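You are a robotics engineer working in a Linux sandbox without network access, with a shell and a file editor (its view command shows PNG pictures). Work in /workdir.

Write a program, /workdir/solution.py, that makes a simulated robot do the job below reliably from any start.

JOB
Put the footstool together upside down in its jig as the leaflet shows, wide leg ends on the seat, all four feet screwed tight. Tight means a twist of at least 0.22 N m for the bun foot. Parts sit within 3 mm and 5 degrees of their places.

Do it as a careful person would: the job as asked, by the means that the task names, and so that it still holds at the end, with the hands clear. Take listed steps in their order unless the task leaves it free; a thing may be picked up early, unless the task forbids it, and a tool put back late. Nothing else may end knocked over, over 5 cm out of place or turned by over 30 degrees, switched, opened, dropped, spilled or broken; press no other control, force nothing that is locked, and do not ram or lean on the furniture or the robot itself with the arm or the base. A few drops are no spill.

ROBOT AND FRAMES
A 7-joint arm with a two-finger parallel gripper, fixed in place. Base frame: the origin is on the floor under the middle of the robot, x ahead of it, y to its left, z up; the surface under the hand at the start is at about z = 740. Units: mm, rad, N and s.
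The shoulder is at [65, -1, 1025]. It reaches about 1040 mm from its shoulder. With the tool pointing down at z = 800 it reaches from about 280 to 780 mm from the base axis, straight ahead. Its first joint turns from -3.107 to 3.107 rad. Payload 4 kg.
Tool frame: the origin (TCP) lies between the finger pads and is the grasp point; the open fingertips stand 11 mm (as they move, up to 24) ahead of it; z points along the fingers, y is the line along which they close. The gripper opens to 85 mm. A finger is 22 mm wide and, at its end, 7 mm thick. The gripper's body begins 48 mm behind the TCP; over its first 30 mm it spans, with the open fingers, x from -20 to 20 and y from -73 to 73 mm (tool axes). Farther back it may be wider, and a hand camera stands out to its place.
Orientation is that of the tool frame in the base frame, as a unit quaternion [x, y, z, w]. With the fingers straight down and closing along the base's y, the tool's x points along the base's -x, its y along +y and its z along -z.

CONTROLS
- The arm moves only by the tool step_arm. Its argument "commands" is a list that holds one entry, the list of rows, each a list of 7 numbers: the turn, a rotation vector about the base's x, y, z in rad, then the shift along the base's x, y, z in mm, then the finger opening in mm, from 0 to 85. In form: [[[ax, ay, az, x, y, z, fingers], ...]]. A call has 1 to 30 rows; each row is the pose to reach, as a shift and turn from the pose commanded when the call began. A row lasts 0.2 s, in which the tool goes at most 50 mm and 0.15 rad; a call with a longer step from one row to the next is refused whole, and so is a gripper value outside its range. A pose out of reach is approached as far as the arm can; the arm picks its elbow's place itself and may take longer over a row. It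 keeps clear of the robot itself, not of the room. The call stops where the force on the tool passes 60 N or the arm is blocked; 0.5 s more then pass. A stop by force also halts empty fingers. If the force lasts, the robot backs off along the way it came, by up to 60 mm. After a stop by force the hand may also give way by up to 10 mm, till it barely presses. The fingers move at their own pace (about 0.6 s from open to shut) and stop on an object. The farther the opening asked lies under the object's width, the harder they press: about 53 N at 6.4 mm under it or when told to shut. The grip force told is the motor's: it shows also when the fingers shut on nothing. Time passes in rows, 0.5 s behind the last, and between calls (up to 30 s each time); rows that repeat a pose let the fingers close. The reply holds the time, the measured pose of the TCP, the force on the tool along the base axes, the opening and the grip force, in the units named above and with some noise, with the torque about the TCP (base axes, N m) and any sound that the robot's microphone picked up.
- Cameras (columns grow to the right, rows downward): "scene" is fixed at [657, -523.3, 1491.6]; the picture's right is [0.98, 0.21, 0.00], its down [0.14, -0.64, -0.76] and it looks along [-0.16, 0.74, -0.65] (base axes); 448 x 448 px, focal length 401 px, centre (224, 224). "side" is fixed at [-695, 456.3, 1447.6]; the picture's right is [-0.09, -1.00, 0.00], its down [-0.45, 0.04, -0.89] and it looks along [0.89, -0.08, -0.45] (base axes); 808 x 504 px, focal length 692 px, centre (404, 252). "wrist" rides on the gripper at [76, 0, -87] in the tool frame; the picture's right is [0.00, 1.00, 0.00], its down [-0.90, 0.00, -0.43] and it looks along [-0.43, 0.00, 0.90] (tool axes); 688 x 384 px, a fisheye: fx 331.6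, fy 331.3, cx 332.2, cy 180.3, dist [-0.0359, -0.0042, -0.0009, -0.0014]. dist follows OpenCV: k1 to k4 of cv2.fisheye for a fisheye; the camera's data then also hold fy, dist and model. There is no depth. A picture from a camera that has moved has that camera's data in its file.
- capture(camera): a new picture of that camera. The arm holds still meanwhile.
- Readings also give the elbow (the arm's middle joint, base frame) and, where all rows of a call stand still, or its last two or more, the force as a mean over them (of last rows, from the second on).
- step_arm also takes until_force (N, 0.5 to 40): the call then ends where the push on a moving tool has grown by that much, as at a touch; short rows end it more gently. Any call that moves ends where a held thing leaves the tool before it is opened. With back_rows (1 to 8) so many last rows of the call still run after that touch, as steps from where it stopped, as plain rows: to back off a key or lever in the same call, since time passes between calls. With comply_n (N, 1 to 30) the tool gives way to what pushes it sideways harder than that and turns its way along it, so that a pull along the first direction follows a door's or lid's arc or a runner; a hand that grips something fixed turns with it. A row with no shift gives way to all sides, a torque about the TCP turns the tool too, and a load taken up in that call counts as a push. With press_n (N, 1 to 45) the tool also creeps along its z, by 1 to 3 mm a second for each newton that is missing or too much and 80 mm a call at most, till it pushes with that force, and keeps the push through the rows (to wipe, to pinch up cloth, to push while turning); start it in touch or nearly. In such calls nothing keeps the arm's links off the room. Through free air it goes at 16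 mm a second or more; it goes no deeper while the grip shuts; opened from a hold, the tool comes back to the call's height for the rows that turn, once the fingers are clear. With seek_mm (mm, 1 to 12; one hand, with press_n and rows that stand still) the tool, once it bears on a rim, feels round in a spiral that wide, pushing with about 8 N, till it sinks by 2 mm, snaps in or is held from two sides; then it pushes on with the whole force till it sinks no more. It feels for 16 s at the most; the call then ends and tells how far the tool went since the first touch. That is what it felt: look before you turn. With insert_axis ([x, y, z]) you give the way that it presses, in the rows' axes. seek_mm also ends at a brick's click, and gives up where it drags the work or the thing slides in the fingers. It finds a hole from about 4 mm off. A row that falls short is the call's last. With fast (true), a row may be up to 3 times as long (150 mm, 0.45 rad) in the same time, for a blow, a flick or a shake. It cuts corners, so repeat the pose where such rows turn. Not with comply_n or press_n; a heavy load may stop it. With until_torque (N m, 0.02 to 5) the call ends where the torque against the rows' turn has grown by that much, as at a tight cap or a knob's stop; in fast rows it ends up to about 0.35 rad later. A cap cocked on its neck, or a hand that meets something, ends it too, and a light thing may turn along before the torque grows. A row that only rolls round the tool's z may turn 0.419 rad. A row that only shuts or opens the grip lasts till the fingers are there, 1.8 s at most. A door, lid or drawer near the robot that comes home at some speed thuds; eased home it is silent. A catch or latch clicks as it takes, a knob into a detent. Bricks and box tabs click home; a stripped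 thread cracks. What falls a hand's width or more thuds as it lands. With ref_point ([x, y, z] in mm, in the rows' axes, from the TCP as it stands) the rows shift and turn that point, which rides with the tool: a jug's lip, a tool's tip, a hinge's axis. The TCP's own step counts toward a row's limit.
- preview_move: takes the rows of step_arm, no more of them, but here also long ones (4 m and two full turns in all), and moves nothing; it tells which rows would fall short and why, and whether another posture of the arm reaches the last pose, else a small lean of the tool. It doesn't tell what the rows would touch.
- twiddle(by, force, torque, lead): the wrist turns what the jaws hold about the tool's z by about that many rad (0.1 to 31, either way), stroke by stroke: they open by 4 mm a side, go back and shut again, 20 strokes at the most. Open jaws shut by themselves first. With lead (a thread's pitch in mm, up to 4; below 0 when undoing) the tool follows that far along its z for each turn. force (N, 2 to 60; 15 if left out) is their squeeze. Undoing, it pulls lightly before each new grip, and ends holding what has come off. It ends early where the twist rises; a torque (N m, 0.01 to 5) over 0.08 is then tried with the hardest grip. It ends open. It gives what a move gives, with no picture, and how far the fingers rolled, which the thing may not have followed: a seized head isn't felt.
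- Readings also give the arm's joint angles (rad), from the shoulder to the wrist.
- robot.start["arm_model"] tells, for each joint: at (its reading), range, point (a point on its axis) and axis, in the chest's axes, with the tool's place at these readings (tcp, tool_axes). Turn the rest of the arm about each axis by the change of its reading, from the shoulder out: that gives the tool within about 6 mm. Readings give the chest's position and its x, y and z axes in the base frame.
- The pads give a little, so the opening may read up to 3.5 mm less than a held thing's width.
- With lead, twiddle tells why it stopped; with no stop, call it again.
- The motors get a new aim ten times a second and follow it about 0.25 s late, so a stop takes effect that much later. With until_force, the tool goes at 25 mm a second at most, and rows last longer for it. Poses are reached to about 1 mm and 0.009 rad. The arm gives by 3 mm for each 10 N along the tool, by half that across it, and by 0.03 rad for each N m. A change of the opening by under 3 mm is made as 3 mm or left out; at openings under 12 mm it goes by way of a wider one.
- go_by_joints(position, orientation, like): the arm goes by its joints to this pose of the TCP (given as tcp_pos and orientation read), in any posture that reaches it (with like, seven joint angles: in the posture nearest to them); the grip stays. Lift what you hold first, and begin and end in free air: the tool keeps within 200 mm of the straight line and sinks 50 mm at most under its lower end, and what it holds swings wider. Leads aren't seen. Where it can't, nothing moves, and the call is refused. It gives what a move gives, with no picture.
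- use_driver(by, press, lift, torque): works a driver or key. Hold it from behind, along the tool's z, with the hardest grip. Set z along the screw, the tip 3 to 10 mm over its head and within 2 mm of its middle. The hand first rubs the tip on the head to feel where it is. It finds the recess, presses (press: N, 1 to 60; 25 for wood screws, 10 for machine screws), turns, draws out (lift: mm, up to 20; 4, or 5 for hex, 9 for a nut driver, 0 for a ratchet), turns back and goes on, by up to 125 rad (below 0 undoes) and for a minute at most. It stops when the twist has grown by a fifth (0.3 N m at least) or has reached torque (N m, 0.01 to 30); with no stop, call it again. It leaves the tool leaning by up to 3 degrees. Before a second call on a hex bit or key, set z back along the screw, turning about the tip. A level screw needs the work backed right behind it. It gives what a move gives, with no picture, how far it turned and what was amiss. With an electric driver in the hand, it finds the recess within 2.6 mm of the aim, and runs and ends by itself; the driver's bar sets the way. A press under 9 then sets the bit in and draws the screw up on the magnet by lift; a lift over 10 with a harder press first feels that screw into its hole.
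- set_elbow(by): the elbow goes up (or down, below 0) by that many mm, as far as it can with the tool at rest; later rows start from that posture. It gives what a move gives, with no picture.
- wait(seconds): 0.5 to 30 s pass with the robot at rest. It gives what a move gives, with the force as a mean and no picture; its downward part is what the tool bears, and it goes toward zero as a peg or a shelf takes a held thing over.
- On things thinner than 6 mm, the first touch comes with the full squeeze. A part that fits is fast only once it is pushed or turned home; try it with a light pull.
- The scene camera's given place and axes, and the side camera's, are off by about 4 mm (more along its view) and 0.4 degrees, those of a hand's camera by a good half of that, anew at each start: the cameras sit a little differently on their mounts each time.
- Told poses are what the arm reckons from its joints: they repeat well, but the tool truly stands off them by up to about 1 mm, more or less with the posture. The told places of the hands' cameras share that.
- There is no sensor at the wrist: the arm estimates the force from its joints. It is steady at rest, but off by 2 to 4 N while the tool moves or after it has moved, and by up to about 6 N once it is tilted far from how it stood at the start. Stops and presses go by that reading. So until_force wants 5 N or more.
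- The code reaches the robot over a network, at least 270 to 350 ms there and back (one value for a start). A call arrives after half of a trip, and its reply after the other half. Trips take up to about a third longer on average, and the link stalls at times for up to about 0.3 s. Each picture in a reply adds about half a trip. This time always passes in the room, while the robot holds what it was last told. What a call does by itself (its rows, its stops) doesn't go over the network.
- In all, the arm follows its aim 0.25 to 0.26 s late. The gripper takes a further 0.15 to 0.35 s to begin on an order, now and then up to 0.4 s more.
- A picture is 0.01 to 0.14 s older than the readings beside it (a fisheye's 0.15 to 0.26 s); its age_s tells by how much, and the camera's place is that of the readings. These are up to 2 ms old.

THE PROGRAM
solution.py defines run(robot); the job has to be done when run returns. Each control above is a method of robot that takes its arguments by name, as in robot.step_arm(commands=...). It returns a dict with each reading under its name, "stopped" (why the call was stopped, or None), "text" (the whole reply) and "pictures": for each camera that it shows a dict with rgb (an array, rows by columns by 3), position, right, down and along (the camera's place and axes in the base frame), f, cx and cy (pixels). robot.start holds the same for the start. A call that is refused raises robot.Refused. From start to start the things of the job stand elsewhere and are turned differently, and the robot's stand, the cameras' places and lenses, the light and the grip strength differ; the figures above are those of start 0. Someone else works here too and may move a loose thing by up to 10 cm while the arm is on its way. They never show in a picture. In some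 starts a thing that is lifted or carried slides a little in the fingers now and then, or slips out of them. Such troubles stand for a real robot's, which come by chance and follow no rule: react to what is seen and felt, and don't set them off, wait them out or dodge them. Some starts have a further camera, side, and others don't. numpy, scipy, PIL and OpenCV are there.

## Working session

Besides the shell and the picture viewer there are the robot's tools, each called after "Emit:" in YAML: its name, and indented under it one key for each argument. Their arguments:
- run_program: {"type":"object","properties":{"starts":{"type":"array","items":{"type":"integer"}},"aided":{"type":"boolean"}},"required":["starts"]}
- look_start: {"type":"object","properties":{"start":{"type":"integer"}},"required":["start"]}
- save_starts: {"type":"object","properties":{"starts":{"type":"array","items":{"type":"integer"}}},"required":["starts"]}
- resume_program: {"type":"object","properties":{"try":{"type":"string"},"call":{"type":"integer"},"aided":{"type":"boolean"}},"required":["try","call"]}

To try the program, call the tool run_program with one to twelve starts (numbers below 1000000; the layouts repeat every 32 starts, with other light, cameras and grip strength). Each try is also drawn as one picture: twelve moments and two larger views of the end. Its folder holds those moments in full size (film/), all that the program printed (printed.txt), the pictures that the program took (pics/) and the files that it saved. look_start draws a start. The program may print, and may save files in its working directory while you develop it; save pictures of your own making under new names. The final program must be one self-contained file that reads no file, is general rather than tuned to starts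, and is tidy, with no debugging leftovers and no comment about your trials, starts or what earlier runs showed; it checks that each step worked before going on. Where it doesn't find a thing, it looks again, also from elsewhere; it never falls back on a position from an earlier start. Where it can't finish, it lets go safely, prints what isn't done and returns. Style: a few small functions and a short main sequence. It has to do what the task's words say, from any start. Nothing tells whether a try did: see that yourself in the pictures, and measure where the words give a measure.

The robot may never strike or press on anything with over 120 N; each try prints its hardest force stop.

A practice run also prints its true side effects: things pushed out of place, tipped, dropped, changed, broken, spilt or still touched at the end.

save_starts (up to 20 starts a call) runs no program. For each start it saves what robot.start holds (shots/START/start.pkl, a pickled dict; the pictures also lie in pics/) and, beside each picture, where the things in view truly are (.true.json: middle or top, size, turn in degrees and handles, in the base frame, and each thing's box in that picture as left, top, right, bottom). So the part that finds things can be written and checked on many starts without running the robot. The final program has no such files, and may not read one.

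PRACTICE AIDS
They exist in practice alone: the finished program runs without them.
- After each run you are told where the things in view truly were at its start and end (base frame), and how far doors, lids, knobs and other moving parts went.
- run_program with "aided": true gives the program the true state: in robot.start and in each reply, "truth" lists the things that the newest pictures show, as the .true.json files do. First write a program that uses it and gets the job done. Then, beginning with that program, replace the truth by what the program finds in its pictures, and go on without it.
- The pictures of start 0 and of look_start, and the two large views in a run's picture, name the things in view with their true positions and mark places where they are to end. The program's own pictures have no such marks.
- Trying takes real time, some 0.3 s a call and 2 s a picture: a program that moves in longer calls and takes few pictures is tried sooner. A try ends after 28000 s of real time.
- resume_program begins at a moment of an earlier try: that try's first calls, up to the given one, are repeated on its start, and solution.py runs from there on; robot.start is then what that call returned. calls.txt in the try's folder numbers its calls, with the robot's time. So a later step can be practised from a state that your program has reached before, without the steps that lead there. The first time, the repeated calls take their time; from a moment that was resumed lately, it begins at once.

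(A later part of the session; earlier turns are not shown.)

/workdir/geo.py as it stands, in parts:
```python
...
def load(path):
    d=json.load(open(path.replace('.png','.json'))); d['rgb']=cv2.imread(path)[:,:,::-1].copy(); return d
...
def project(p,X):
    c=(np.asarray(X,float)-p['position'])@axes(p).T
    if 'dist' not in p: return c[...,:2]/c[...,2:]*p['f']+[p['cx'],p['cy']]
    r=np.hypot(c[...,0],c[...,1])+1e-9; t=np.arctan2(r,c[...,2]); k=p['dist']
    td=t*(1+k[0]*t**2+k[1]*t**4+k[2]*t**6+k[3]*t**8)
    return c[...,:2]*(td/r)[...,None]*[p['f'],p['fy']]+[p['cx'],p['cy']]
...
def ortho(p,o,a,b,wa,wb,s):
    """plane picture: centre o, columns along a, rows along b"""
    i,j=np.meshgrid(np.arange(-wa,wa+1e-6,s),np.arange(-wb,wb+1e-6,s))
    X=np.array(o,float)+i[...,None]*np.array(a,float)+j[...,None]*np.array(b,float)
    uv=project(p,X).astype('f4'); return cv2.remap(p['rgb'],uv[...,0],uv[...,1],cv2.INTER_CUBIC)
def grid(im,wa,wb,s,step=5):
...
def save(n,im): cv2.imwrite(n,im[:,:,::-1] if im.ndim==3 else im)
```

View /workdir/tmp/a.png

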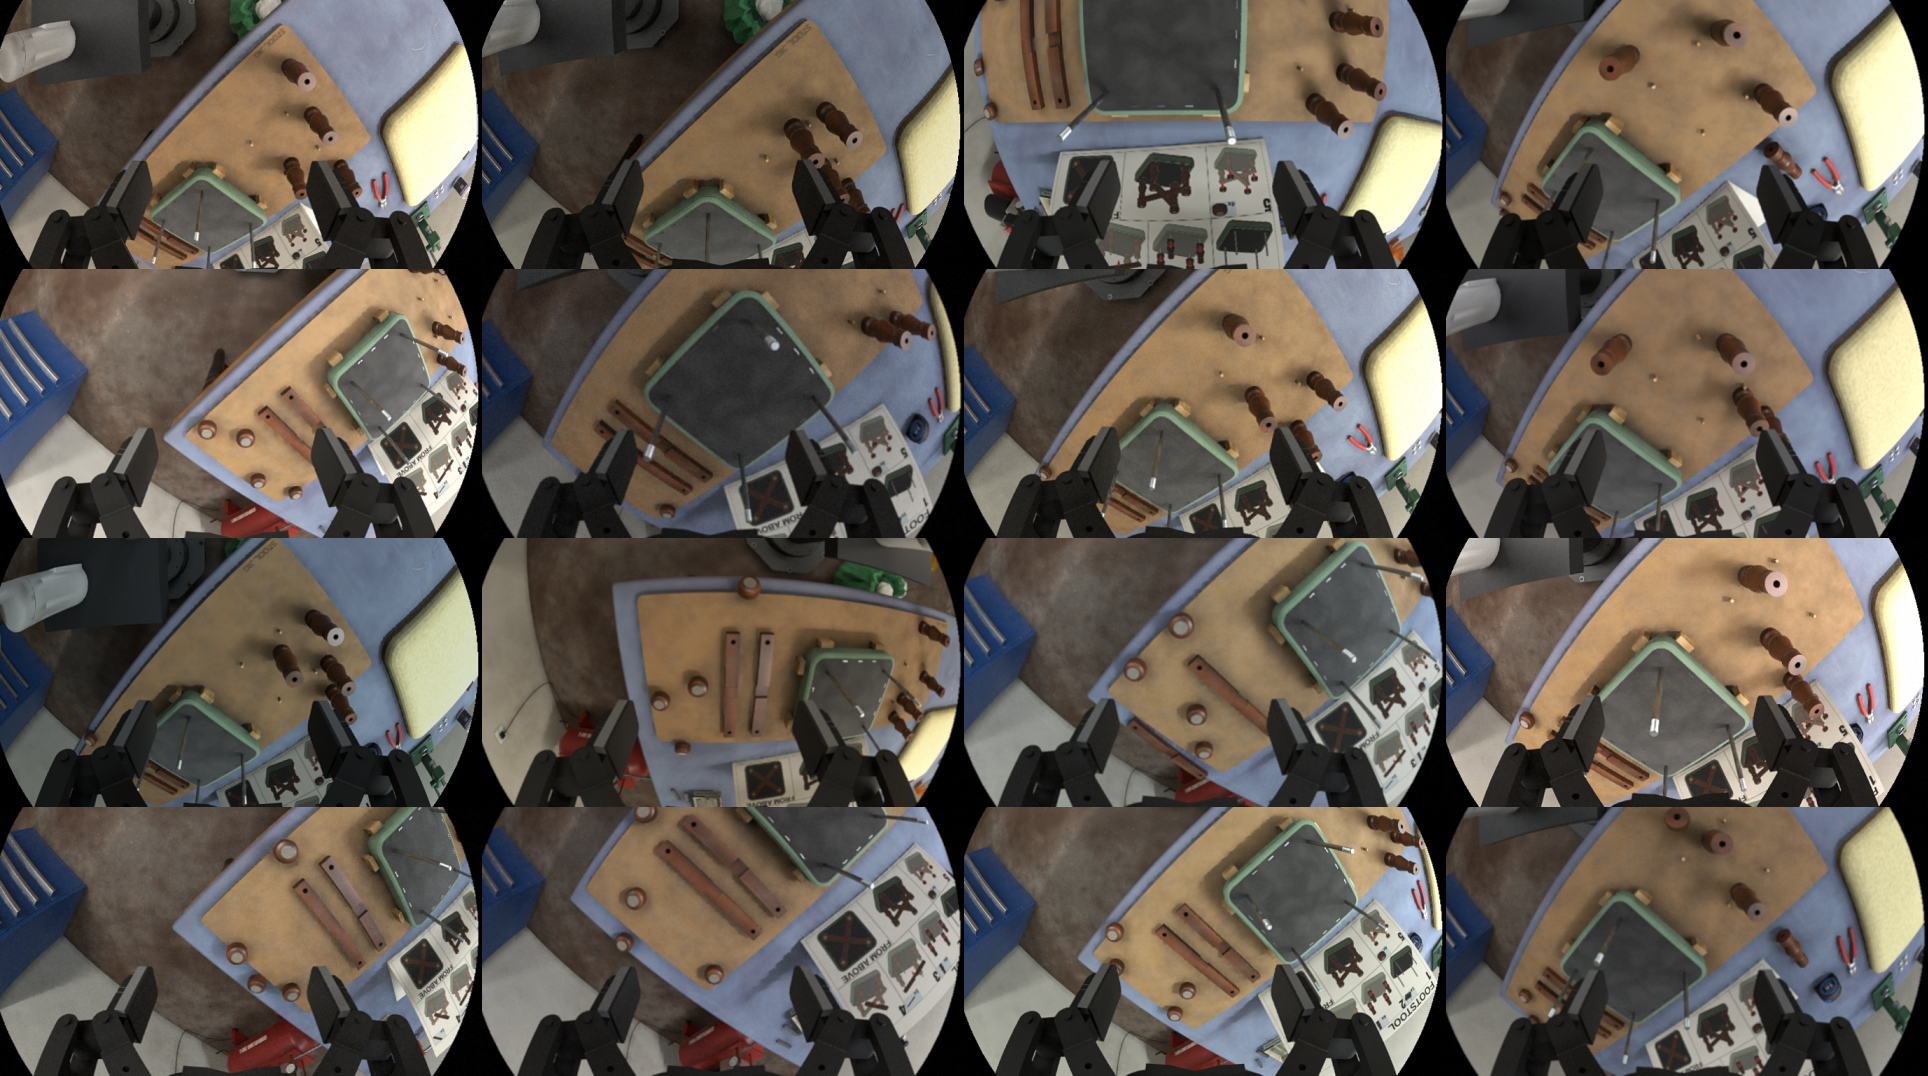

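```bash
cd /workdir && cat > lib0.py <<'E'
import numpy as np, pickle, time, cv2
from scipy.spatial.transform import Rotation as Rot
np.set_printoptions(precision=2, suppress=True, linewidth=200)
UP = np.array([0., 0., 1.])
SHOULDER = np.array([60., 0., 1025.])
FLIP = Rot.from_matrix(np.diag([1., -1., -1.]))

def wrap(a): return (a + np.pi) % (2*np.pi) - np.pi
def heading(p): return np.arctan2(p[1]-SHOULDER[1], p[0]-SHOULDER[0])
def level(a): return np.array([np.cos(a), np.sin(a), 0.])
def hand(yaw, lean=0., toward=0.):
    return Rot.from_rotvec(-lean*level(toward+np.pi/2)) * Rot.from_euler('z', yaw) * FLIP
def polar(p, R):
    h = heading(p); L = Rot.from_euler('z', -h) * R
    z = L.apply(UP); c = np.cross(-UP, z); s = np.linalg.norm(c)
    swing = c / max(s, 1e-9) * np.arctan2(s, -z[2])
    yaw = (Rot.from_rotvec(-swing) * L * FLIP.inv()).as_rotvec()[2]
    return np.array([np.hypot(*(p-SHOULDER)[:2]), h, p[2], yaw, *swing[:2]])
def unpolar(q):
    p = SHOULDER*[1,1,0] + q[0]*level(q[1]) + q[2]*UP
    return p, Rot.from_euler('z', q[1]) * Rot.from_rotvec([q[4], q[5], 0]) * Rot.from_euler('z', q[3]) * FLIP

class Log:
    def __init__(s, robot):
        s.r = robot; s.start = robot.start; s.Refused = robot.Refused; s.n = 0; s.f = open('log.pkl', 'wb')
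        pickle.dump(('start', {}, s.start), s.f)
    def __getattr__(s, name):
        def call(**kw):
            o = getattr(s.r, name)(**kw); s.n += 1
            pickle.dump((name, kw, o), s.f); s.f.flush()
            return o
        return call

class Arm:
    def __init__(s, robot):
        s.r = robot; s.g = 85; s.read(robot.start)
    def read(s, o):
        s.last = o; s.p = np.array(o['tcp_pos']); s.R = Rot.from_quat(o['orientation']); return o
    def rows(s, poses, g=None, **kw):
        s.g = s.g if g is None else g
        rows = [[*map(float, (R*s.R.inv()).as_rotvec()), *map(float, p-s.p), float(s.g)] for p, R in poses]
        return s.read(s.r.step_arm(commands=[rows], **kw))
    def line(s, p, R=None, g=None, step=40, hold=1, **kw):
        R = s.R if R is None else R; p = np.array(p, float)
        dr = (R*s.R.inv()).as_rotvec()
        n = int(max(1, np.ceil(np.linalg.norm(p-s.p)/step), np.ceil(np.linalg.norm(dr)/0.13)))
        return s.rows([(s.p+(p-s.p)*k, Rot.from_rotvec(dr*k)*s.R) for k in [*np.arange(1,n+1)/n]+[1]*hold], g, **kw)
    def arc(s, p, R, g=None):
        p = np.array(p, float)
        while True:
            a, b = polar(s.p, s.R), polar(p, R); d = b-a
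            n = int(np.ceil(max(1, np.linalg.norm([d[0], d[1]*max(a[0], b[0]), d[2]])/44, (abs(d[1]+d[3])+abs(d[3])*0.2+np.hypot(d[4], d[5])+0.5*abs(d[1]))/0.13)))
            o = s.rows([unpolar(a+d*k) for k in ([*np.arange(1,n+1)/n]+[1])[:30]], g)
            if n < 30 or o['stopped']: return o
    def settle(s, p, R):
        for k in range(4):
            e = np.array(p)-s.p; er = (R*s.R.inv()).magnitude()
            print('     settle', e, round(er, 4))
            if np.linalg.norm(e) < 0.25 and er < 0.003: break
            s.line(p, R)
    def grip(s, g):
        return s.rows([(s.p, s.R)]*3, g)
    def snap(s):
        o = s.r.capture(camera='wrist'); s.truth = o.get('truth'); return o['pictures']['wrist']
    def say(s, tag):
        o = s.last
        print(f"[{s.r.n}] {tag}", o['time_s'], o['tcp_pos'], 'F', o['ft_force'], 'T', o['torque'], 'w', o['gripper_width'], o['finger_force'], 'stop', o['stopped'], 'j', o['joint angles'],
              {k: v for k, v in o.items() if k not in ('stopped','text','time_s','tcp_pos','orientation','ft_force','torque','gripper_width','finger_force','joint angles','elbow','chest position','chest axes','truth','pictures',"joints allow a turn about the tool's z of")})
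    def home(s):
        s.line([*s.p[:2], 1130])
        h = heading(s.p); p = SHOULDER*[1,1,0]+450*level(h)+1130*UP
        s.read(s.r.go_by_joints(position=list(map(float,p)), orientation=list(map(float,hand(h).as_quat())), like=[float(-h), 0.3, 0, 1.3, 0, 1.5, 0]))
        s.say('home')
def things(a, name): return [t for t in a.truth if name in t['name']]
def near(a, name, p): return min(things(a, name), key=lambda t: np.linalg.norm(np.array(t['centre'])-p))
E
cat > tmp/e1.py <<'E'
def run(robot):
    a = Arm(Log(robot)); a.truth = robot.start['truth']
    a.home()
    seat = np.array([460., -130, 948]); 
    rods = [seat + [78*i, 78*j, 0] for i, j in ((1,1),(1,-1),(-1,-1),(-1,1))]
    a.arc(seat+[0,0,200], hand(0, 0.44, 0)); a.snap(); a.say('survey')
    legs = [np.array(t['centre']) for t in things(a, ' leg')]
    for leg, rod, off in zip(legs, rods, (0, 1.2, 2.0, 3.0)):
        for k in range(3):
            R = hand(heading(leg))
            a.arc([*leg[:2], 1000], R, 70); a.line(leg+[0,0,55+50], R); a.snap()
            new = np.array(near(a, ' leg', leg)['centre'])
            if np.linalg.norm(new-leg) > 1: leg = new; print('moved'); continue
            a.line(leg+[0,0,55-6], R); a.snap()
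            new = np.array(near(a, ' leg', leg)['centre'])
            if np.linalg.norm(new-leg) > 1: leg = new; print('moved 2'); a.line(a.p+[0,0,80]); continue
            break
        a.settle(leg+[0,0,55-6], R); a.say('at leg')
        a.grip(0); a.say('grip'); a.snap(); print(near(a, ' leg', leg))
        a.line(a.p+[0,0,230], R); a.say('lift')
        R = hand(heading(rod))
        t = rod+[0,off,104+15]
        a.arc(t, R); a.settle(t, R); a.say('over'); a.snap(); print(near(a, ' leg', a.p-[0,0,49]))
        a.line(t-[0,0,30], R, step=4, until_force=6); a.say('down'); print(a.last['text'])
        if a.last['stopped']:
            a.rows([(a.p, a.R)]*3, press_n=10, seek_mm=4); a.say('seek'); print(a.last['text'])
        a.line([*a.p[:2], 845], R, step=10, until_force=10); a.say('down2'); a.snap(); print(near(a, ' leg', a.p-[0,0,49]))
        a.grip(70); a.say('open'); a.line([*a.p[:2], 1000], R); a.snap(); print(near(a, ' leg', rod))
    a.arc(seat+[0,0,200], hand(0, 0.44, 0)); a.snap(); a.say('survey')
E
cat lib0.py tmp/e1.py > solution.py
```

```text
(no output)
```

Emit:
run_program:
  starts: [1]
  aided: true

```text
start 1: the program ran to its end; ended at 178 s after 103 calls; force stops 0; side effects: none; picture: runs/005_start1/film.png
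truly, at the start (base frame, mm): turned stool leg middle [321.0, 127.0, 807.0], turned 28.0 degrees; turned stool leg middle [579.0, 151.0, 807.0], turned -3.0 degrees; turned stool leg middle [315.0, 240.0, 807.0], turned 116.0 degrees; turned stool leg middle [561.0, 223.0, 807.0], turned -39.0 degrees; notched stretcher middle [450.0, -325.0, 760.0], turned 0.0 degrees; notched stretcher middle [450.0, -390.0, 760.0], turned 0.0 degrees; bun foot middle [321.0, -468.0, 766.0], turned -26.0 degrees; bun foot middle [409.0, -449.0, 766.0], turned -156.0 degrees; bun foot middle [376.0, -548.0, 766.0], turned 45.0 degrees; bun foot middle [500.0, -498.0, 766.0], turned 78.0 degrees; padded stool top middle [460.0, -130.0, 850.0], turned -90.0 degrees; stool jig middle [430.0, -130.0, 761.0], turned -90.0 degrees; footstool leaflet middle [764.0, -155.0, 873.0], turned -81.0 degrees
truly, at the end (base frame, mm): turned stool leg middle [537.0, -52.0, 863.0], turned -4.0 degrees; turned stool leg middle [538.0, -208.0, 863.0], turned -37.0 degrees; turned stool leg middle [381.0, -208.0, 863.0], turned 41.0 degrees; turned stool leg middle [449.0, 45.0, 807.0], turned -41.0 degrees; notched stretcher middle [450.0, -325.0, 760.0], turned 0.0 degrees; notched stretcher middle [450.0, -390.0, 760.0], turned 0.0 degrees; bun foot middle [321.0, -468.0, 766.0], turned -26.0 degrees; bun foot middle [409.0, -449.0, 766.0], turned -156.0 degrees; bun foot middle [376.0, -548.0, 766.0], turned 45.0 degrees; bun foot middle [500.0, -498.0, 766.0], turned 78.0 degrees; padded stool top middle [460.0, -130.0, 850.0], turned -90.0 degrees; stool jig middle [430.0, -130.0, 761.0], turned -90.0 degrees; footstool leaflet middle [764.0, -155.0, 873.0], turned -81.0 degrees
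24, 1.395, 0.021, 1.009, -0.014] {'mean force': [-0.35, -0.16, 0.58]}
{'name': 'turned stool leg', 'centre': [561.0, 223.0, 807.0], 'size': [39.0, 39.0, 110.0], 'yaw': -39.0, 'tilt': 0, 'foot_top_z': [752.0, 862.0]}
[89] lift 155.4 [560.5, 223.3, 1086.5] F [-0.5, 0.2, 0.1] T [0.05, -0.26, -0.21] w 29.1 35.8 stop None j [0.407, 0.59, -0.028, 0.913, 0.019, 1.635, -0.01] {}
     settle [-26.8 -17.9  -1.5] 0.0693
     settle [ 0.3 -0.2  0.3] 0.004
     settle [ 0.   0.  -0.4] 0.0063
     settle [0.  0.1 0.7] 0.006
[94] over 162.8 [382.3, -49.0, 1067.4] F [-0.9, 1.4, 0.5] T [-0.12, -0.22, -0.1] w 0.0 25.7 stop None j [0.007, 0.044, 0.168, 1.745, -0.003, 1.356, 0.0] {}
{'name': 'turned stool leg', 'centre': [537.0, -52.0, 863.0], 'size': [39.0, 39.0, 110.0], 'yaw': -4.0, 'tilt': 0, 'foot_top_z': [808.0, 918.0]}
[96] down 166.0 [381.8, -49.7, 1037.4] F [-0.4, 0.4, 0.8] T [0.01, -0.16, -0.07] w 0.0 25.7 stop None j [0.0, 0.056, 0.168, 1.833, -0.01, 1.25, 0.01] {}
time_s: 166.0
tcp_pos: [381.8, -49.7, 1037.4]
orientation: [0.997, -0.08, 0.003, -0.001]
ft_force: [-0.4, 0.4, 0.8]
torque: [0.01, -0.16, -0.07]
gripper_width: 0.0
finger_force: 25.7
joint angles: [0.0, 0.056, 0.168, 1.833, -0.01, 1.25, 0.01]
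elbow: [83.9, -4.9, 1445.1]
joints allow a turn about the tool's z of: [2.967, -2.967]
chest position: [-0.1, -0.1, 1024.8]
chest axes: [[1.0, 0.0, 0.0], [0.0, 1.0, 0.0], [0.0, 0.0, 1.0]]
[97] down2 169.9 [383.1, -49.7, 972.4] F [-0.3, -0.7, 1.4] T [0.07, -0.06, -0.07] w 0.0 25.7 stop stopped in row 8: the force on the tool changed by as much as was asked; the commanded pose now lies on the row's line, as far along as the tool got j [-0.01, 0.127, 0.166, 1.979, -0.026, 1.031, 0.028] {'stopped in row 8': "the force on the tool changed by as much as was asked; the commanded pose now lies on the row's line, as far along as the tool got"}
{'name': 'turned stool leg', 'centre': [449.0, 45.0, 807.0], 'size': [39.0, 39.0, 110.0], 'yaw': -41.0, 'tilt': 0, 'foot_top_z': [752.0, 862.0]}
[99] open 172.7 [381.7, -49.4, 972.6] F [0.1, -0.7, 1.1] T [0.1, -0.06, 0.05] w 70.7 0.2 stop None j [-0.005, 0.126, 0.166, 1.981, -0.019, 1.033, 0.017] {'mean force': [-0.16, -0.77, 1.16]}
{'name': 'turned stool leg', 'centre': [537.0, -52.0, 863.0], 'size': [39.0, 39.0, 110.0], 'yaw': -4.0, 'tilt': 0, 'foot_top_z': [808.0, 918.0]}
[103] survey 176.8 [460.8, -130.1, 1148.1] F [1.6, 1.2, -1.1] T [-0.01, -0.08, -0.2] w 70.7 0.2 stop None j [-0.148, -0.045, 0.291, 1.669, -0.188, 1.122, 0.494] {}
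```

```bash
cd /workdir; cut -c1-330 $(ls -d runs/* | tail -1)/printed.txt | grep -v -E '^(joint|elbow|chest|orient|time_s|gripper_w|finger_f|tcp_pos|ft_force|torque)'
```

```text
[2] home 10.3 [474.1, -175.1, 1129.7] F [0.2, 0.0, 0.6] T [0.12, -0.07, -0.2] w 85.1 0.1 stop None j [-0.113, 0.339, 0.45, 1.201, -0.147, 1.634, 0.136] {}
[4] survey 13.0 [460.2, -129.9, 1148.6] F [1.1, 0.3, -2.1] T [0.01, -0.27, -0.12] w 85.1 0.1 stop None j [-0.065, -0.051, 0.368, 1.672, -0.178, 1.122, 0.478] {}
     settle [-0.5  0.4  0.2] 0.0023
     settle [ 0.1  0.  -0.3] 0.0023
     settle [ 0.2 -0.1 -0.4] 0.0101
     settle [-0.3 -0.5  0.6] 0.0031
[13] at leg 26.1 [320.5, 126.6, 856.5] F [-1.1, -0.8, -0.5] T [0.24, -0.28, -0.23] w 70.4 0.1 stop None j [0.356, 0.288, -0.108, 2.274, 0.054, 0.583, -0.054] {}
[14] grip 28.1 [320.6, 126.6, 856.6] F [-1.0, -0.6, -0.1] T [0.21, -0.26, -0.23] w 29.1 35.5 stop None j [0.358, 0.288, -0.108, 2.274, 0.054, 0.583, -0.054] {'mean force': [-1.0, -0.73, -0.31]}
{'name': 'turned stool leg', 'centre': [321.0, 127.0, 807.0], 'size': [39.0, 39.0, 110.0], 'yaw': 28.0, 'tilt': 0, 'foot_top_z': [752.0, 862.0]}
[16] lift 30.9 [320.9, 126.0, 1086.2] F [0.5, 1.3, 0.0] T [-0.02, 0.09, -0.25] w 29.1 35.9 stop None j [0.318, -0.047, -0.12, 1.777, -0.007, 1.41, 0.017] {}
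     settle [-0.1  0.2 -0.2] 0.0033
     settle [ 0.1 -0.1 -0.4] 0.0028
     settle [ 0.1 -0.3  1.2] 0.0028
     settle [-0.4 -0.3 -0.9] 0.0063
[21] over 38.7 [537.7, -52.0, 1066.7] F [-0.9, 1.0, -0.1] T [0.03, -0.2, 0.02] w 29.1 35.7 stop None j [0.002, 0.408, 0.182, 1.276, -0.075, 1.461, 0.065] {}
{'name': 'turned stool leg', 'centre': [539.0, -52.0, 1017.0], 'size': [39.0, 39.0, 110.0], 'yaw': -4.0, 'tilt': 0, 'foot_top_z': [962.0, 1072.0]}
[23] down 41.9 [538.2, -52.1, 1037.1] F [1.2, -0.5, 1.4] T [0.22, 0.21, -0.06] w 29.1 36.0 stop None j [0.002, 0.421, 0.178, 1.353, -0.077, 1.374, 0.068] {}
[24] down2 48.2 [538.2, -51.9, 912.5] F [-0.6, 2.1, 1.6] T [-0.22, -0.01, -0.11] w 29.1 35.2 stop stopped in row 15: the force on the tool changed by as much as was asked; the commanded pose now lies on the row's line, as far along as the tool got j [-0.005, 0.538, 0.161, 1.585, -0.093, 1.037, 0.082] {'stopped in row 15': "the f
{'name': 'turned stool leg', 'centre': [538.0, -52.0, 863.0], 'size': [39.0, 39.0, 110.0], 'yaw': -4.0, 'tilt': 1, 'foot_top_z': [808.0, 919.0]}
[26] open 50.8 [538.3, -51.9, 912.5] F [0.3, 2.1, 0.4] T [-0.26, -0.04, -0.11] w 70.7 0.0 stop None j [-0.005, 0.538, 0.161, 1.585, -0.093, 1.037, 0.082] {'mean force': [0.16, 1.97, 0.41]}
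{'name': 'turned stool leg', 'centre': [537.0, -52.0, 863.0], 'size': [39.0, 39.0, 110.0], 'yaw': -4.0, 'tilt': 0, 'foot_top_z': [808.0, 918.0]}
     settle [ 0.8  0.  -0.4] 0.0044
     settle [-0.7  0.  -0.2] 0.0074
     settle [ 0.1  0.7 -0.1] 0.0073
     settle [-0.6 -0.4 -0.3] 0.0081
[37] at leg 64.5 [577.9, 150.9, 856.1] F [-0.2, 0.4, 0.2] T [-0.08, -0.15, -0.13] w 70.7 0.1 stop None j [0.298, 0.717, 0.026, 1.447, -0.016, 0.972, 0.007] {}
[38] grip 66.5 [577.9, 150.9, 856.0] F [-0.1, 0.3, -0.1] T [-0.05, -0.13, -0.13] w 29.1 36.0 stop None j [0.298, 0.719, 0.026, 1.445, -0.016, 0.972, 0.007] {'mean force': [-0.11, 0.33, 0.12]}
{'name': 'turned stool leg', 'centre': [579.0, 151.0, 807.0], 'size': [39.0, 39.0, 110.0], 'yaw': -3.0, 'tilt': 0, 'foot_top_z': [752.0, 862.0]}
[40] lift 69.3 [578.0, 150.8, 1086.3] F [0.5, -0.4, -0.8] T [0.12, -0.06, -0.08] w 29.1 35.1 stop None j [0.293, 0.565, 0.024, 0.956, -0.009, 1.62, 0.012] {}
     settle [-0.1  0.3  0.4] 0.0047
     settle [-0.3 -0.1  0.6] 0.0047
     settle [-0.8 -0.7 -0.5] 0.0057
     settle [0.9 0.  0.2] 0.0066
[45] over 77.6 [538.0, -207.2, 1067.2] F [0.6, 0.9, -1.4] T [0.03, -0.01, -0.22] w 29.1 35.3 stop None j [-0.295, 0.515, 0.223, 1.108, -0.117, 1.531, 0.08] {}
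{'name': 'turned stool leg', 'centre': [539.0, -207.0, 1018.0], 'size': [39.0, 39.0, 110.0], 'yaw': -43.0, 'tilt': 1, 'foot_top_z': [963.0, 1073.0]}
[47] down 80.8 [538.1, -207.1, 1037.1] F [0.7, 0.6, 0.3] T [0.05, 0.07, -0.08] w 29.1 36.0 stop None j [-0.267, 0.525, 0.257, 1.19, -0.126, 1.443, 0.099] {}
[48] down2 82.4 [537.9, -207.0, 1032.4] F [-0.1, 1.0, 0.8] T [0.1, -0.02, -0.17] w 29.1 35.5 stop stopped in row 2: the force on the tool changed by as much as was asked; the commanded pose now lies on the row's line, as far along as the tool got j [-0.267, 0.527, 0.255, 1.201, -0.126, 1.431, 0.099] {'stopped in row 2': "the for
{'name': 'turned stool leg', 'centre': [539.0, -207.0, 983.0], 'size': [39.0, 39.0, 110.0], 'yaw': -42.0, 'tilt': 1, 'foot_top_z': [928.0, 1039.0]}
[50] open 85.0 [537.7, -206.8, 1032.5] F [-0.1, 1.0, -0.1] T [-0.01, -0.11, -0.14] w 70.1 0.1 stop None j [-0.265, 0.522, 0.255, 1.21, -0.124, 1.422, 0.099] {'mean force': [-0.04, 1.07, -0.04]}
{'name': 'turned stool leg', 'centre': [538.0, -208.0, 863.0], 'size': [39.0, 39.0, 110.0], 'yaw': -37.0, 'tilt': 0, 'foot_top_z': [808.0, 918.0]}
     settle [-0.1 -0.4  0.4] 0.0054
     settle [-0.1 -0.3 -0.8] 0.0078
     settle [0.2 0.2 0.9] 0.0041
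     settle [ 0.2  0.  -0.7] 0.0063
[61] at leg 100.1 [315.9, 239.9, 855.3] F [-0.3, 0.4, 0.5] T [0.0, -0.15, -0.19] w 70.1 0.1 stop None j [0.583, 0.4, -0.213, 2.098, 0.133, 0.651, -0.127] {}
[62] grip 102.4 [315.8, 239.7, 855.6] F [-0.3, 0.7, 0.5] T [-0.05, -0.14, 0.0] w 29.1 35.8 stop None j [0.586, 0.401, -0.211, 2.093, 0.134, 0.661, -0.131] {'mean force': [-0.36, 0.5, 0.44]}
{'name': 'turned stool leg', 'centre': [315.0, 240.0, 807.0], 'size': [39.0, 39.0, 110.0], 'yaw': 116.0, 'tilt': 0, 'foot_top_z': [752.0, 862.0]}
[64] lift 105.2 [315.3, 239.6, 1085.4] F [0.5, 0.3, -0.5] T [0.11, 0.1, -0.08] w 29.1 36.2 stop None j [0.524, 0.105, -0.255, 1.625, 0.026, 1.415, -0.023] {}
     settle [ 0.  -0.2  0.3] 0.0042
     settle [-0.2 -0.4 -0.6] 0.003
     settle [ 0.6  0.5 -0.4] 0.0049
     settle [-0.6 -0.1  0. ] 0.0083
[69] over 114.5 [381.9, -205.4, 1066.4] F [-0.4, 1.6, 0.3] T [-0.07, -0.16, -0.09] w 29.1 35.3 stop None j [-0.262, 0.176, 0.37, 1.606, -0.058, 1.372, 0.061] {}
{'name': 'turned stool leg', 'centre': [381.0, -205.0, 1018.0], 'size': [39.0, 39.0, 110.0], 'yaw': 40.0, 'tilt': 0, 'foot_top_z': [963.0, 1073.0]}
[71] down 117.1 [381.9, -206.0, 1051.6] F [-0.1, 1.6, 1.2] T [-0.17, 0.02, -0.1] w 29.1 35.9 stop stopped in row 6: the force on the tool changed by as much as was asked; the commanded pose now lies on the row's line, as far along as the tool got j [-0.272, 0.187, 0.368, 1.642, -0.07, 1.328, 0.084] {'stopped in row 6': "the forc
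stopped in row 6: the force on the tool changed by as much as was asked; the commanded pose now lies on the row's line, as far along as the tool got
[72] seek 128.8 [381.1, -208.4, 971.2] F [0.0, 0.6, -0.4] T [0.22, 0.05, -0.19] w 29.1 35.5 stop None j [-0.295, 0.244, 0.361, 1.847, -0.11, 1.045, 0.129] {'mean force': [-0.05, 1.02, 2.35], 'the tool went since the first touch': [-0.8, -2.3, -80.6]}
mean force: [-0.05, 1.02, 2.35]
the tool went since the first touch: [-0.8, -2.3, -80.6]
[73] down2 132.6 [381.7, -208.7, 911.3] F [-1.0, 0.8, 0.8] T [0.1, -0.13, -0.1] w 29.1 36.0 stop stopped in row 8: the force on the tool changed by as much as was asked; the commanded pose now lies on the row's line, as far along as the tool got j [-0.319, 0.342, 0.342, 1.939, -0.157, 0.874, 0.173] {'stopped in row 8': "the forc
{'name': 'turned stool leg', 'centre': [381.0, -208.0, 863.0], 'size': [39.0, 39.0, 110.0], 'yaw': 41.0, 'tilt': 0, 'foot_top_z': [808.0, 918.0]}
[75] open 135.2 [381.8, -208.8, 911.3] F [-0.9, 0.1, 0.0] T [0.13, -0.19, -0.08] w 70.4 0.1 stop None j [-0.319, 0.34, 0.344, 1.939, -0.157, 0.874, 0.175] {'mean force': [-0.78, -0.02, -0.2]}
{'name': 'turned stool leg', 'centre': [381.0, -208.0, 863.0], 'size': [39.0, 39.0, 110.0], 'yaw': 41.0, 'tilt': 0, 'foot_top_z': [808.0, 918.0]}
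     settle [-0.4  0.3 -0.5] 0.0043
     settle [ 0.1  0.7 -0.3] 0.0062
     settle [-0.4 -0.5 -0.3] 0.0062
     settle [ 0.2 -0.5  0.5] 0.0092
[86] at leg 150.4 [561.1, 222.6, 856.0] F [-0.4, -0.2, 0.5] T [0.33, -0.17, -0.16] w 70.4 0.1 stop None j [0.401, 0.745, -0.026, 1.395, 0.021, 1.009, -0.014] {}
[87] grip 152.6 [561.0, 222.6, 855.9] F [-0.3, 0.0, 0.7] T [0.29, -0.17, -0.16] w 29.1 35.2 stop None j [0.401, 0.745, -0.024, 1.395, 0.021, 1.009, -0.014] {'mean force': [-0.35, -0.16, 0.58]}
{'name': 'turned stool leg', 'centre': [561.0, 223.0, 807.0], 'size': [39.0, 39.0, 110.0], 'yaw': -39.0, 'tilt': 0, 'foot_top_z': [752.0, 862.0]}
[89] lift 155.4 [560.5, 223.3, 1086.5] F [-0.5, 0.2, 0.1] T [0.05, -0.26, -0.21] w 29.1 35.8 stop None j [0.407, 0.59, -0.028, 0.913, 0.019, 1.635, -0.01] {}
     settle [-26.8 -17.9  -1.5] 0.0693
     settle [ 0.3 -0.2  0.3] 0.004
     settle [ 0.   0.  -0.4] 0.0063
     settle [0.  0.1 0.7] 0.006
[94] over 162.8 [382.3, -49.0, 1067.4] F [-0.9, 1.4, 0.5] T [-0.12, -0.22, -0.1] w 0.0 25.7 stop None j [0.007, 0.044, 0.168, 1.745, -0.003, 1.356, 0.0] {}
{'name': 'turned stool leg', 'centre': [537.0, -52.0, 863.0], 'size': [39.0, 39.0, 110.0], 'yaw': -4.0, 'tilt': 0, 'foot_top_z': [808.0, 918.0]}
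[96] down 166.0 [381.8, -49.7, 1037.4] F [-0.4, 0.4, 0.8] T [0.01, -0.16, -0.07] w 0.0 25.7 stop None j [0.0, 0.056, 0.168, 1.833, -0.01, 1.25, 0.01] {}
[97] down2 169.9 [383.1, -49.7, 972.4] F [-0.3, -0.7, 1.4] T [0.07, -0.06, -0.07] w 0.0 25.7 stop stopped in row 8: the force on the tool changed by as much as was asked; the commanded pose now lies on the row's line, as far along as the tool got j [-0.01, 0.127, 0.166, 1.979, -0.026, 1.031, 0.028] {'stopped in row 8': "the forc
{'name': 'turned stool leg', 'centre': [449.0, 45.0, 807.0], 'size': [39.0, 39.0, 110.0], 'yaw': -41.0, 'tilt': 0, 'foot_top_z': [752.0, 862.0]}
[99] open 172.7 [381.7, -49.4, 972.6] F [0.1, -0.7, 1.1] T [0.1, -0.06, 0.05] w 70.7 0.2 stop None j [-0.005, 0.126, 0.166, 1.981, -0.019, 1.033, 0.017] {'mean force': [-0.16, -0.77, 1.16]}
{'name': 'turned stool leg', 'centre': [537.0, -52.0, 863.0], 'size': [39.0, 39.0, 110.0], 'yaw': -4.0, 'tilt': 0, 'foot_top_z': [808.0, 918.0]}
[103] survey 176.8 [460.8, -130.1, 1148.1] F [1.6, 1.2, -1.1] T [-0.01, -0.08, -0.2] w 70.7 0.2 stop None j [-0.148, -0.045, 0.291, 1.669, -0.188, 1.122, 0.494] {}
```

```bash
cd /workdir && ls -l --time-style=full-iso runs/004_start1 runs/005_start1 | awk '{print $7,$9}' | head -40 | tr '\n' ' '; ls -l --time-style=full-iso runs/005_start1/pics/*.png | awk '{print $7}' | cut -c1-8 | tr '\n' ' '; cat > tmp/m.py <<'E'
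import sys; sys.path.insert(0,'.')
from geo import *
np.set_printoptions(precision=4,suppress=True,linewidth=200)
def readlog(p):
    f=open(p,'rb'); L=[]
    while True:
        try: L.append(pickle.load(f))
        except EOFError: return L
L=readlog('runs/005_start1/log.pkl')
for i,(n,kw,o) in enumerate(L):
    if n=='capture' and i<60:
        d=L[i-1][2]; p=o['pictures']['wrist'];R=Rot.from_quat(d['orientation'])
        print(i,R.inv().apply(p['position']-d['tcp_pos']),R.inv().apply(p['along']),R.inv().apply(p['right']))
print(L[90][2]['text']); print(L[2][2]['text'][-200:])
ims=[L[i][2]['pictures']['wrist']['rgb'] for i in (15,22,25,28)]
save('tmp/a.png',np.vstack([np.hstack(ims[:2]),np.hstack(ims[2:])]))
E
python3 tmp/m.py
```

```text
    00:00:00.000000000 calls.txt 06:20:03.661541756 cap00.pkl 06:20:10.147249567 cap01.pkl 06:20:16.365845023 cap02.pkl 06:20:22.845472255 cap03.pkl 06:20:30.017973664 cap04.pkl 06:20:35.967101096 cap05.pkl 06:20:42.967395494 cap06.pkl 06:20:51.217539620 cap07.pkl 06:20:58.822143577 cap08.pkl 06:21:07.968107229 cap09.pkl 06:21:18.229538407 cap10.pkl 06:21:53.170614893 cap11.pkl 06:22:00.864723000 cap12.pkl 06:22:06.978131694 cap13.pkl 06:22:14.106780975 cap14.pkl 06:22:28.289535261 film 00:00:00.000000000 film.png 06:22:14.090623224 pics 06:22:12.181535984 printed.txt 06:19:56.889544570 solution.py       00:00:00.000000000 calls.txt 06:40:14.493487379 film 00:00:00.000000000 film.png 06:39:34.081489194 log.pkl 06:39:34.065801616 pics 06:39:34.081489194 printed.txt 06:26:02.898961502 solution.py 00:00:00 00:00:00 00:00:00 00:00:00 00:00:00 00:00:00 00:00:00 00:00:00 00:00:00 00:00:00 00:00:00 00:00:00 00:00:00 00:00:00 00:00:00 00:00:00 00:00:00 00:00:00 00:00:00 00:00:00 00:00:00 00:00:00 00:00:00 00:00:00 00:00:00 00:00:00 00:00:00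 00:00:00 00:00:00 4 [ 75.7677   0.6792 -86.4393] [-0.429   0.0006  0.9033] [ 0.0007  1.     -0.0003]
7 [ 75.9587   0.8402 -86.7486] [-0.4296 -0.0004  0.903 ] [-0.0008  1.0001 -0.    ]
9 [ 75.7812   0.976  -86.7483] [-0.4297 -0.0005  0.903 ] [-0.0012  1.      0.0002]
15 [ 75.7704   0.9273 -86.5   ] [-0.4308 -0.0008  0.9025] [-0.0011  1.      0.0004]
22 [ 76.2932   0.6161 -86.5576] [-0.4299 -0.0003  0.9029] [-0.0008  1.     -0.0001]
25 [ 76.0526   0.7318 -86.5535] [-0.4304 -0.0011  0.9026] [-0.0008  1.      0.0008]
28 [ 76.119    0.4531 -86.1552] [-0.4307  0.0003  0.9025] [ 0.0006  1.     -0.0001]
31 [ 75.5947   0.8029 -86.8805] [-0.4291 -0.0007  0.9032] [-0.0012  1.      0.0004]
33 [ 76.1676   0.9049 -86.161 ] [-0.4306  0.0016  0.9026] [ 0.0007  1.     -0.0014]
39 [ 75.8492   0.6684 -86.6699] [-0.4298  0.0015  0.9029] [-0.0003  1.     -0.0018]
46 [ 76.0157   0.2835 -86.6304] [-0.4295  0.0009  0.903 ] [-0.0003  1.     -0.0011]
49 [ 76.2922   0.2532 -86.5995] [-0.4303  0.0008  0.9027] [-0.      1.     -0.0009]
52 [ 76.7533   0.2911 -86.2688] [-0.4308 -0.0013  0.9024] [-0.0011  0.9999  0.0009]
55 [ 75.398    0.7127 -86.5057] [-0.4285 -0.0006  0.9036] [-0.0004  1.      0.0006]
57 [ 75.2602   1.0044 -86.4359] [-0.4285 -0.0002  0.9036] [-0.0011  1.     -0.0002]
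time_s: 157.8
tcp_pos: [408.8, -31.1, 1068.5]
orientation: [0.999, -0.046, 0.005, -0.004]
ft_force: [0.0, 0.3, -0.4]
torque: [0.23, -0.07, -0.09]
gripper_width: 0.0
finger_force: 25.2
joint angles: [0.03, 0.091, 0.145, 1.691, -0.023, 1.349, 0.026]
elbow: [99.0, -3.9, 1443.9]
joints allow a turn about the tool's z of: [3.142, -2.967]
chest position: [-0.1, -0.1, 1024.8]
chest axes: [[1.0, 0.0001, 0.0], [-0.0001, 1.0, 0.0], [0.0, 0.0, 1.0]]
stopped in row 9: the held thing left the tool; the commanded pose is now the measured one
 0.1
joint angles: [-0.113, 0.339, 0.45, 1.201, -0.147, 1.634, 0.136]
elbow: [201.3, -22.0, 1421.1]
chest position: [-0.1, -0.1, 1024.8]
chest axes: [[1.0, 0.0, 0.0], [0.0, 1.0, 0.0], [0.0, 0.0, 1.0]]
```

View /workdir/tmp/a.png

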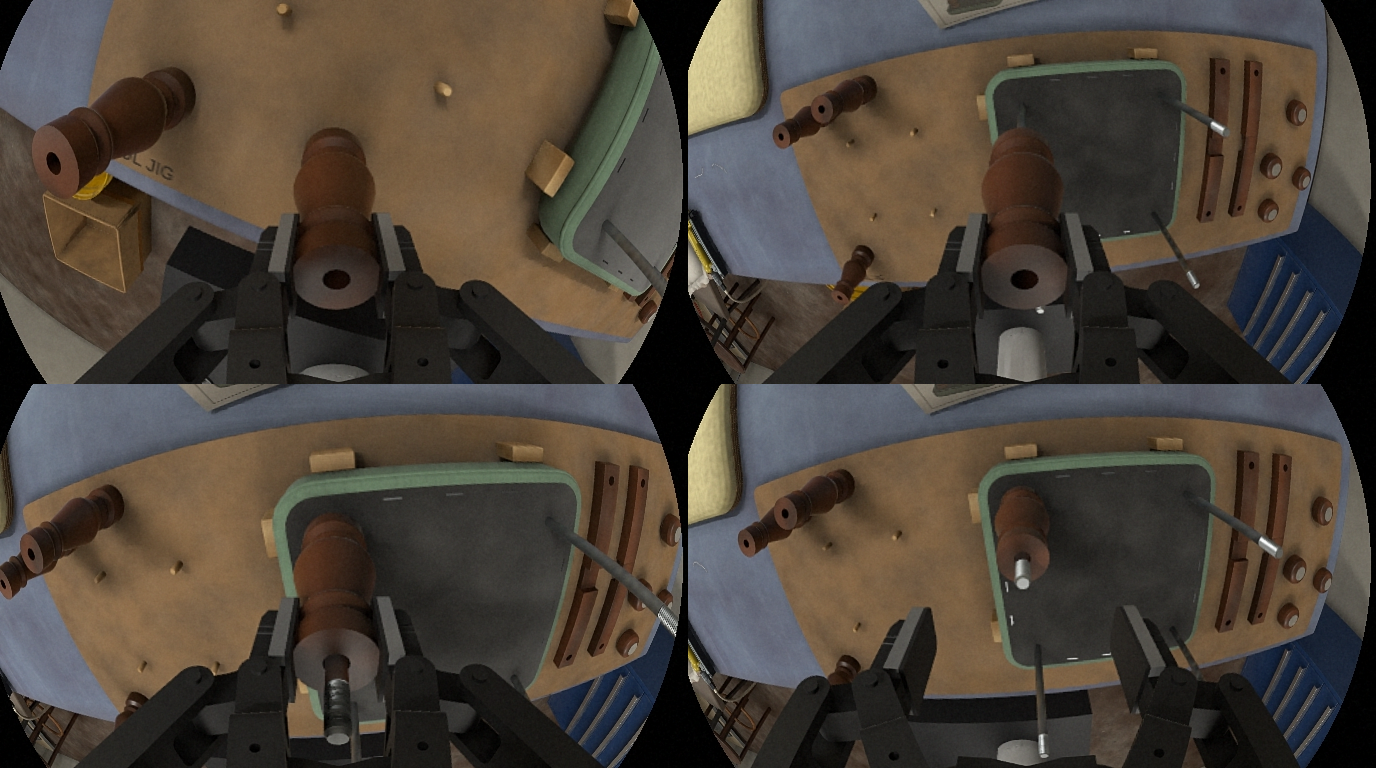

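```bash
cd /workdir && cat >> geo.py <<'E'
def readlog(p):
    f=open(p,'rb'); L=[]
    while True:
        try: L.append(pickle.load(f))
        except EOFError: return L
def truth0(s):
    T={}
    for c in ('scene','side','wrist'):
        for th in json.load(open(f'shots/{s%32}/pics/000_{c}.true.json'))['things']: T[(th['name'],tuple(th['centre']))]=th
    return list(T.values())
def trueseat(s):
    st=[t for t in truth0(s) if 'stretcher' in t['name']][1]
    yaw=np.radians(st['yaw']); u=np.array([np.cos(yaw),np.sin(yaw)]); v=np.array([-u[1],u[0]])
    return np.array(st['centre'][:2])+10*u+260*v, yaw
E
cat > tmp/m.py <<'E'
import sys; sys.path.insert(0,'.')
from geo import *
np.set_printoptions(precision=2,suppress=True,linewidth=200)
def col(p,X):
    uv=project(p,X).round().astype(int); H,W=p['rgb'].shape[:2]
    ok=(uv[:,0]>0)&(uv[:,0]<W)&(uv[:,1]>0)&(uv[:,1]<H)
    if ok.sum()<5: return np.zeros(3)
    c=np.median(p['rgb'][uv[ok,1],uv[ok,0]],0)+.5
    return np.array([np.log(c[0]/c[1]),np.log(c[2]/c[1]),c[1]])
def sample(p,s):
    c,yaw=trueseat(s); Rz=Rot.from_euler('z',yaw); f=lambda u,v,z: Rz.apply(np.array(np.broadcast_arrays(u,v,z),float).reshape(3,-1).T)+[*c,0]
    t=np.linspace(-1,1,15); a,b=np.meshgrid(t,t)
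    return col(p,f(a*60,b*60,808)), col(p,np.vstack([f(t*80,111,806),f(t*80,-111,806),f(111,t*80,806),f(-111,t*80,806)])), col(p,f(a*150-30,b*420,752))
for s in range(0,32,3):
    P=pickle.load(open(f'shots/{s}/start.pkl','rb'))['pictures']
    print(s,*sample(P['scene'],s),'|',*sample(P['wrist'],s))
L=readlog('runs/005_start1/log.pkl')
for i,(n,kw,o) in enumerate(L):
    if n=='capture' and i<50: print(i,*sample(o['pictures']['wrist'],1))
p=L[4][2]['pictures']['wrist']
a=grid(ortho(p,(460,-130,808),(0,-1,0),(-1,0,0),130,130,.35),130,130,.35,10)
p=load('runs/004_start1/pics/036_wrist.png')
# side profile of a leg and a foot, on planes facing the camera
def prof(p,c,wa,wb,s):
    d=np.array(c)-p['position']; d[2]=0; d/=np.linalg.norm(d)
    return grid(np.clip(ortho(p,c,np.cross(d,[0,0,1]),(0,0,-1),wa,wb,s)*1.8,0,255).astype('u1'),wa,wb,s)
P=pickle.load(open(f'shots/0/start.pkl','rb'))['pictures']
b=prof(p,(315,240,807),30,65,.175)
c=prof(P['side'],(153,518,807),30,65,.175)
save('tmp/a.png',np.hstack([a[:743],b[:743],c[:743]]))
E
python3 tmp/m.py
```

```text
0 [ 0.06 -0.05 62.5 ] [-0.05 -0.12 84.  ] [ 0.26 -0.31 82.5 ] | [ 0.04 -0.06 88.5 ] [ -0.1   -0.18 145.  ] [  0.18  -0.22 102.5 ]
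3 [ 0.03 -0.05 76.5 ] [ -0.09  -0.09 109.5 ] [ 0.22 -0.32 99.5 ] | [ 0.07 -0.06 69.5 ] [ -0.14  -0.23 137.5 ] [  0.19  -0.31 115.  ]
6 [-0.02  0.   59.5 ] [-0.13 -0.19 96.5 ] [ 0.18 -0.26 99.5 ] | [ 0.01 -0.01 71.5 ] [ -0.16  -0.16 132.  ] [ 0.05 -0.14 84.5 ]
9 [ 0.02 -0.02 59.5 ] [-0.08 -0.11 60.  ] [ 0.18 -0.26 75.5 ] | [ 0.04 -0.02 50.5 ] [ -0.1   -0.14 115.  ] [ 0.25 -0.3  91.5 ]
12 [ 0.03 -0.04 69.5 ] [ -0.08  -0.16 109.5 ] [  0.2   -0.32 102.5 ] | [ 0.02 -0.05 82.5 ] [ -0.04  -0.07 119.5 ] [ 0.1  -0.14 91.5 ]
15 [-0.02  0.02 62.5 ] [-0.01 -0.14 75.5 ] [ 0.17 -0.25 85.5 ] | [-0.06 -0.03 64.5 ] [ -0.18  -0.14 121.  ] [ 0.09 -0.23 92.5 ]
18 [-0.02 -0.05 56.5 ] [ 0.05 -0.1  77.5 ] [ 0.21 -0.34 82.5 ] | [ 0.04 -0.09 71.5 ] [-0.04 -0.16 96.  ] [ 0.22 -0.32 95.5 ]
21 [-0.01 -0.03 67.5 ] [ -0.13  -0.13 108.5 ] [ 0.19 -0.29 98.5 ] | [-0.01 -0.04 78.5 ] [ -0.14  -0.11 144.  ] [  0.19  -0.2  101.5 ]
24 [-0.03  0.03 66.5 ] [-0.09 -0.09 73.  ] [ 0.17 -0.2  86.5 ] | [-0.02  0.   85.5 ] [ -0.18  -0.16 124.5 ] [ 0.12 -0.11 92.5 ]
27 [ 0.   -0.04 82.5 ] [-0.1  -0.14 86.5 ] [  0.2   -0.27 108.5 ] | [-0.03  0.   79.5 ] [ -0.15  -0.12 124.  ] [ 0.01 -0.04 81.  ]
30 [ 0.02 -0.03 65.5 ] [ -0.1   -0.15 115.5 ] [ 0.19 -0.25 86.5 ] | [ 0.   0.  57.5] [ -0.15  -0.14 117.5 ] [ 0.16 -0.18 76.  ]
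4 [ 0.02 -0.09 48.5 ] [ -0.14  -0.21 116.5 ] [ 0.19 -0.33 88.5 ]
7 [ 0.03 -0.05 76.5 ] [ -0.14  -0.23 112.5 ] [ 0.08 -0.24 83.5 ]
9 [ 0.02 -0.05 85.5 ] [ -0.16  -0.23 108.5 ] [ 0.05 -0.28 81.5 ]
15 [ 0.02 -0.04 92.5 ] [ -0.14  -0.2  114.5 ] [ 0.05 -0.26 89.  ]
22 [ 0.04 -0.07 43.5 ] [-0.09 -0.22 97.  ] [ 0.23 -0.32 76.5 ]
25 [ 0.04 -0.07 45.5 ] [ -0.13  -0.2  109.5 ] [ 0.2  -0.26 78.5 ]
28 [ 0.02 -0.07 46.5 ] [ -0.15  -0.22 107.5 ] [ 0.2  -0.31 79.5 ]
31 [ 0.05 -0.11 39.5 ] [ -0.11  -0.21 109.  ] [ 0.21 -0.25 77.5 ]
33 [ 0.03 -0.11 29.5 ] [ 0.   -0.13 88.  ] [ 0.36 -0.32 51.5 ]
39 [ 0.11 -0.11 29.5 ] [ -0.15  -0.2  115.5 ] [ 0.39 -0.33 46.5 ]
46 [ 0.25 -0.24 42.5 ] [ -0.17  -0.24 109.5 ] [ 0.21 -0.3  76.5 ]
49 [ 0.29 -0.26 35.5 ] [-0.17 -0.25 97.  ] [ 0.23 -0.29 64.5 ]
```

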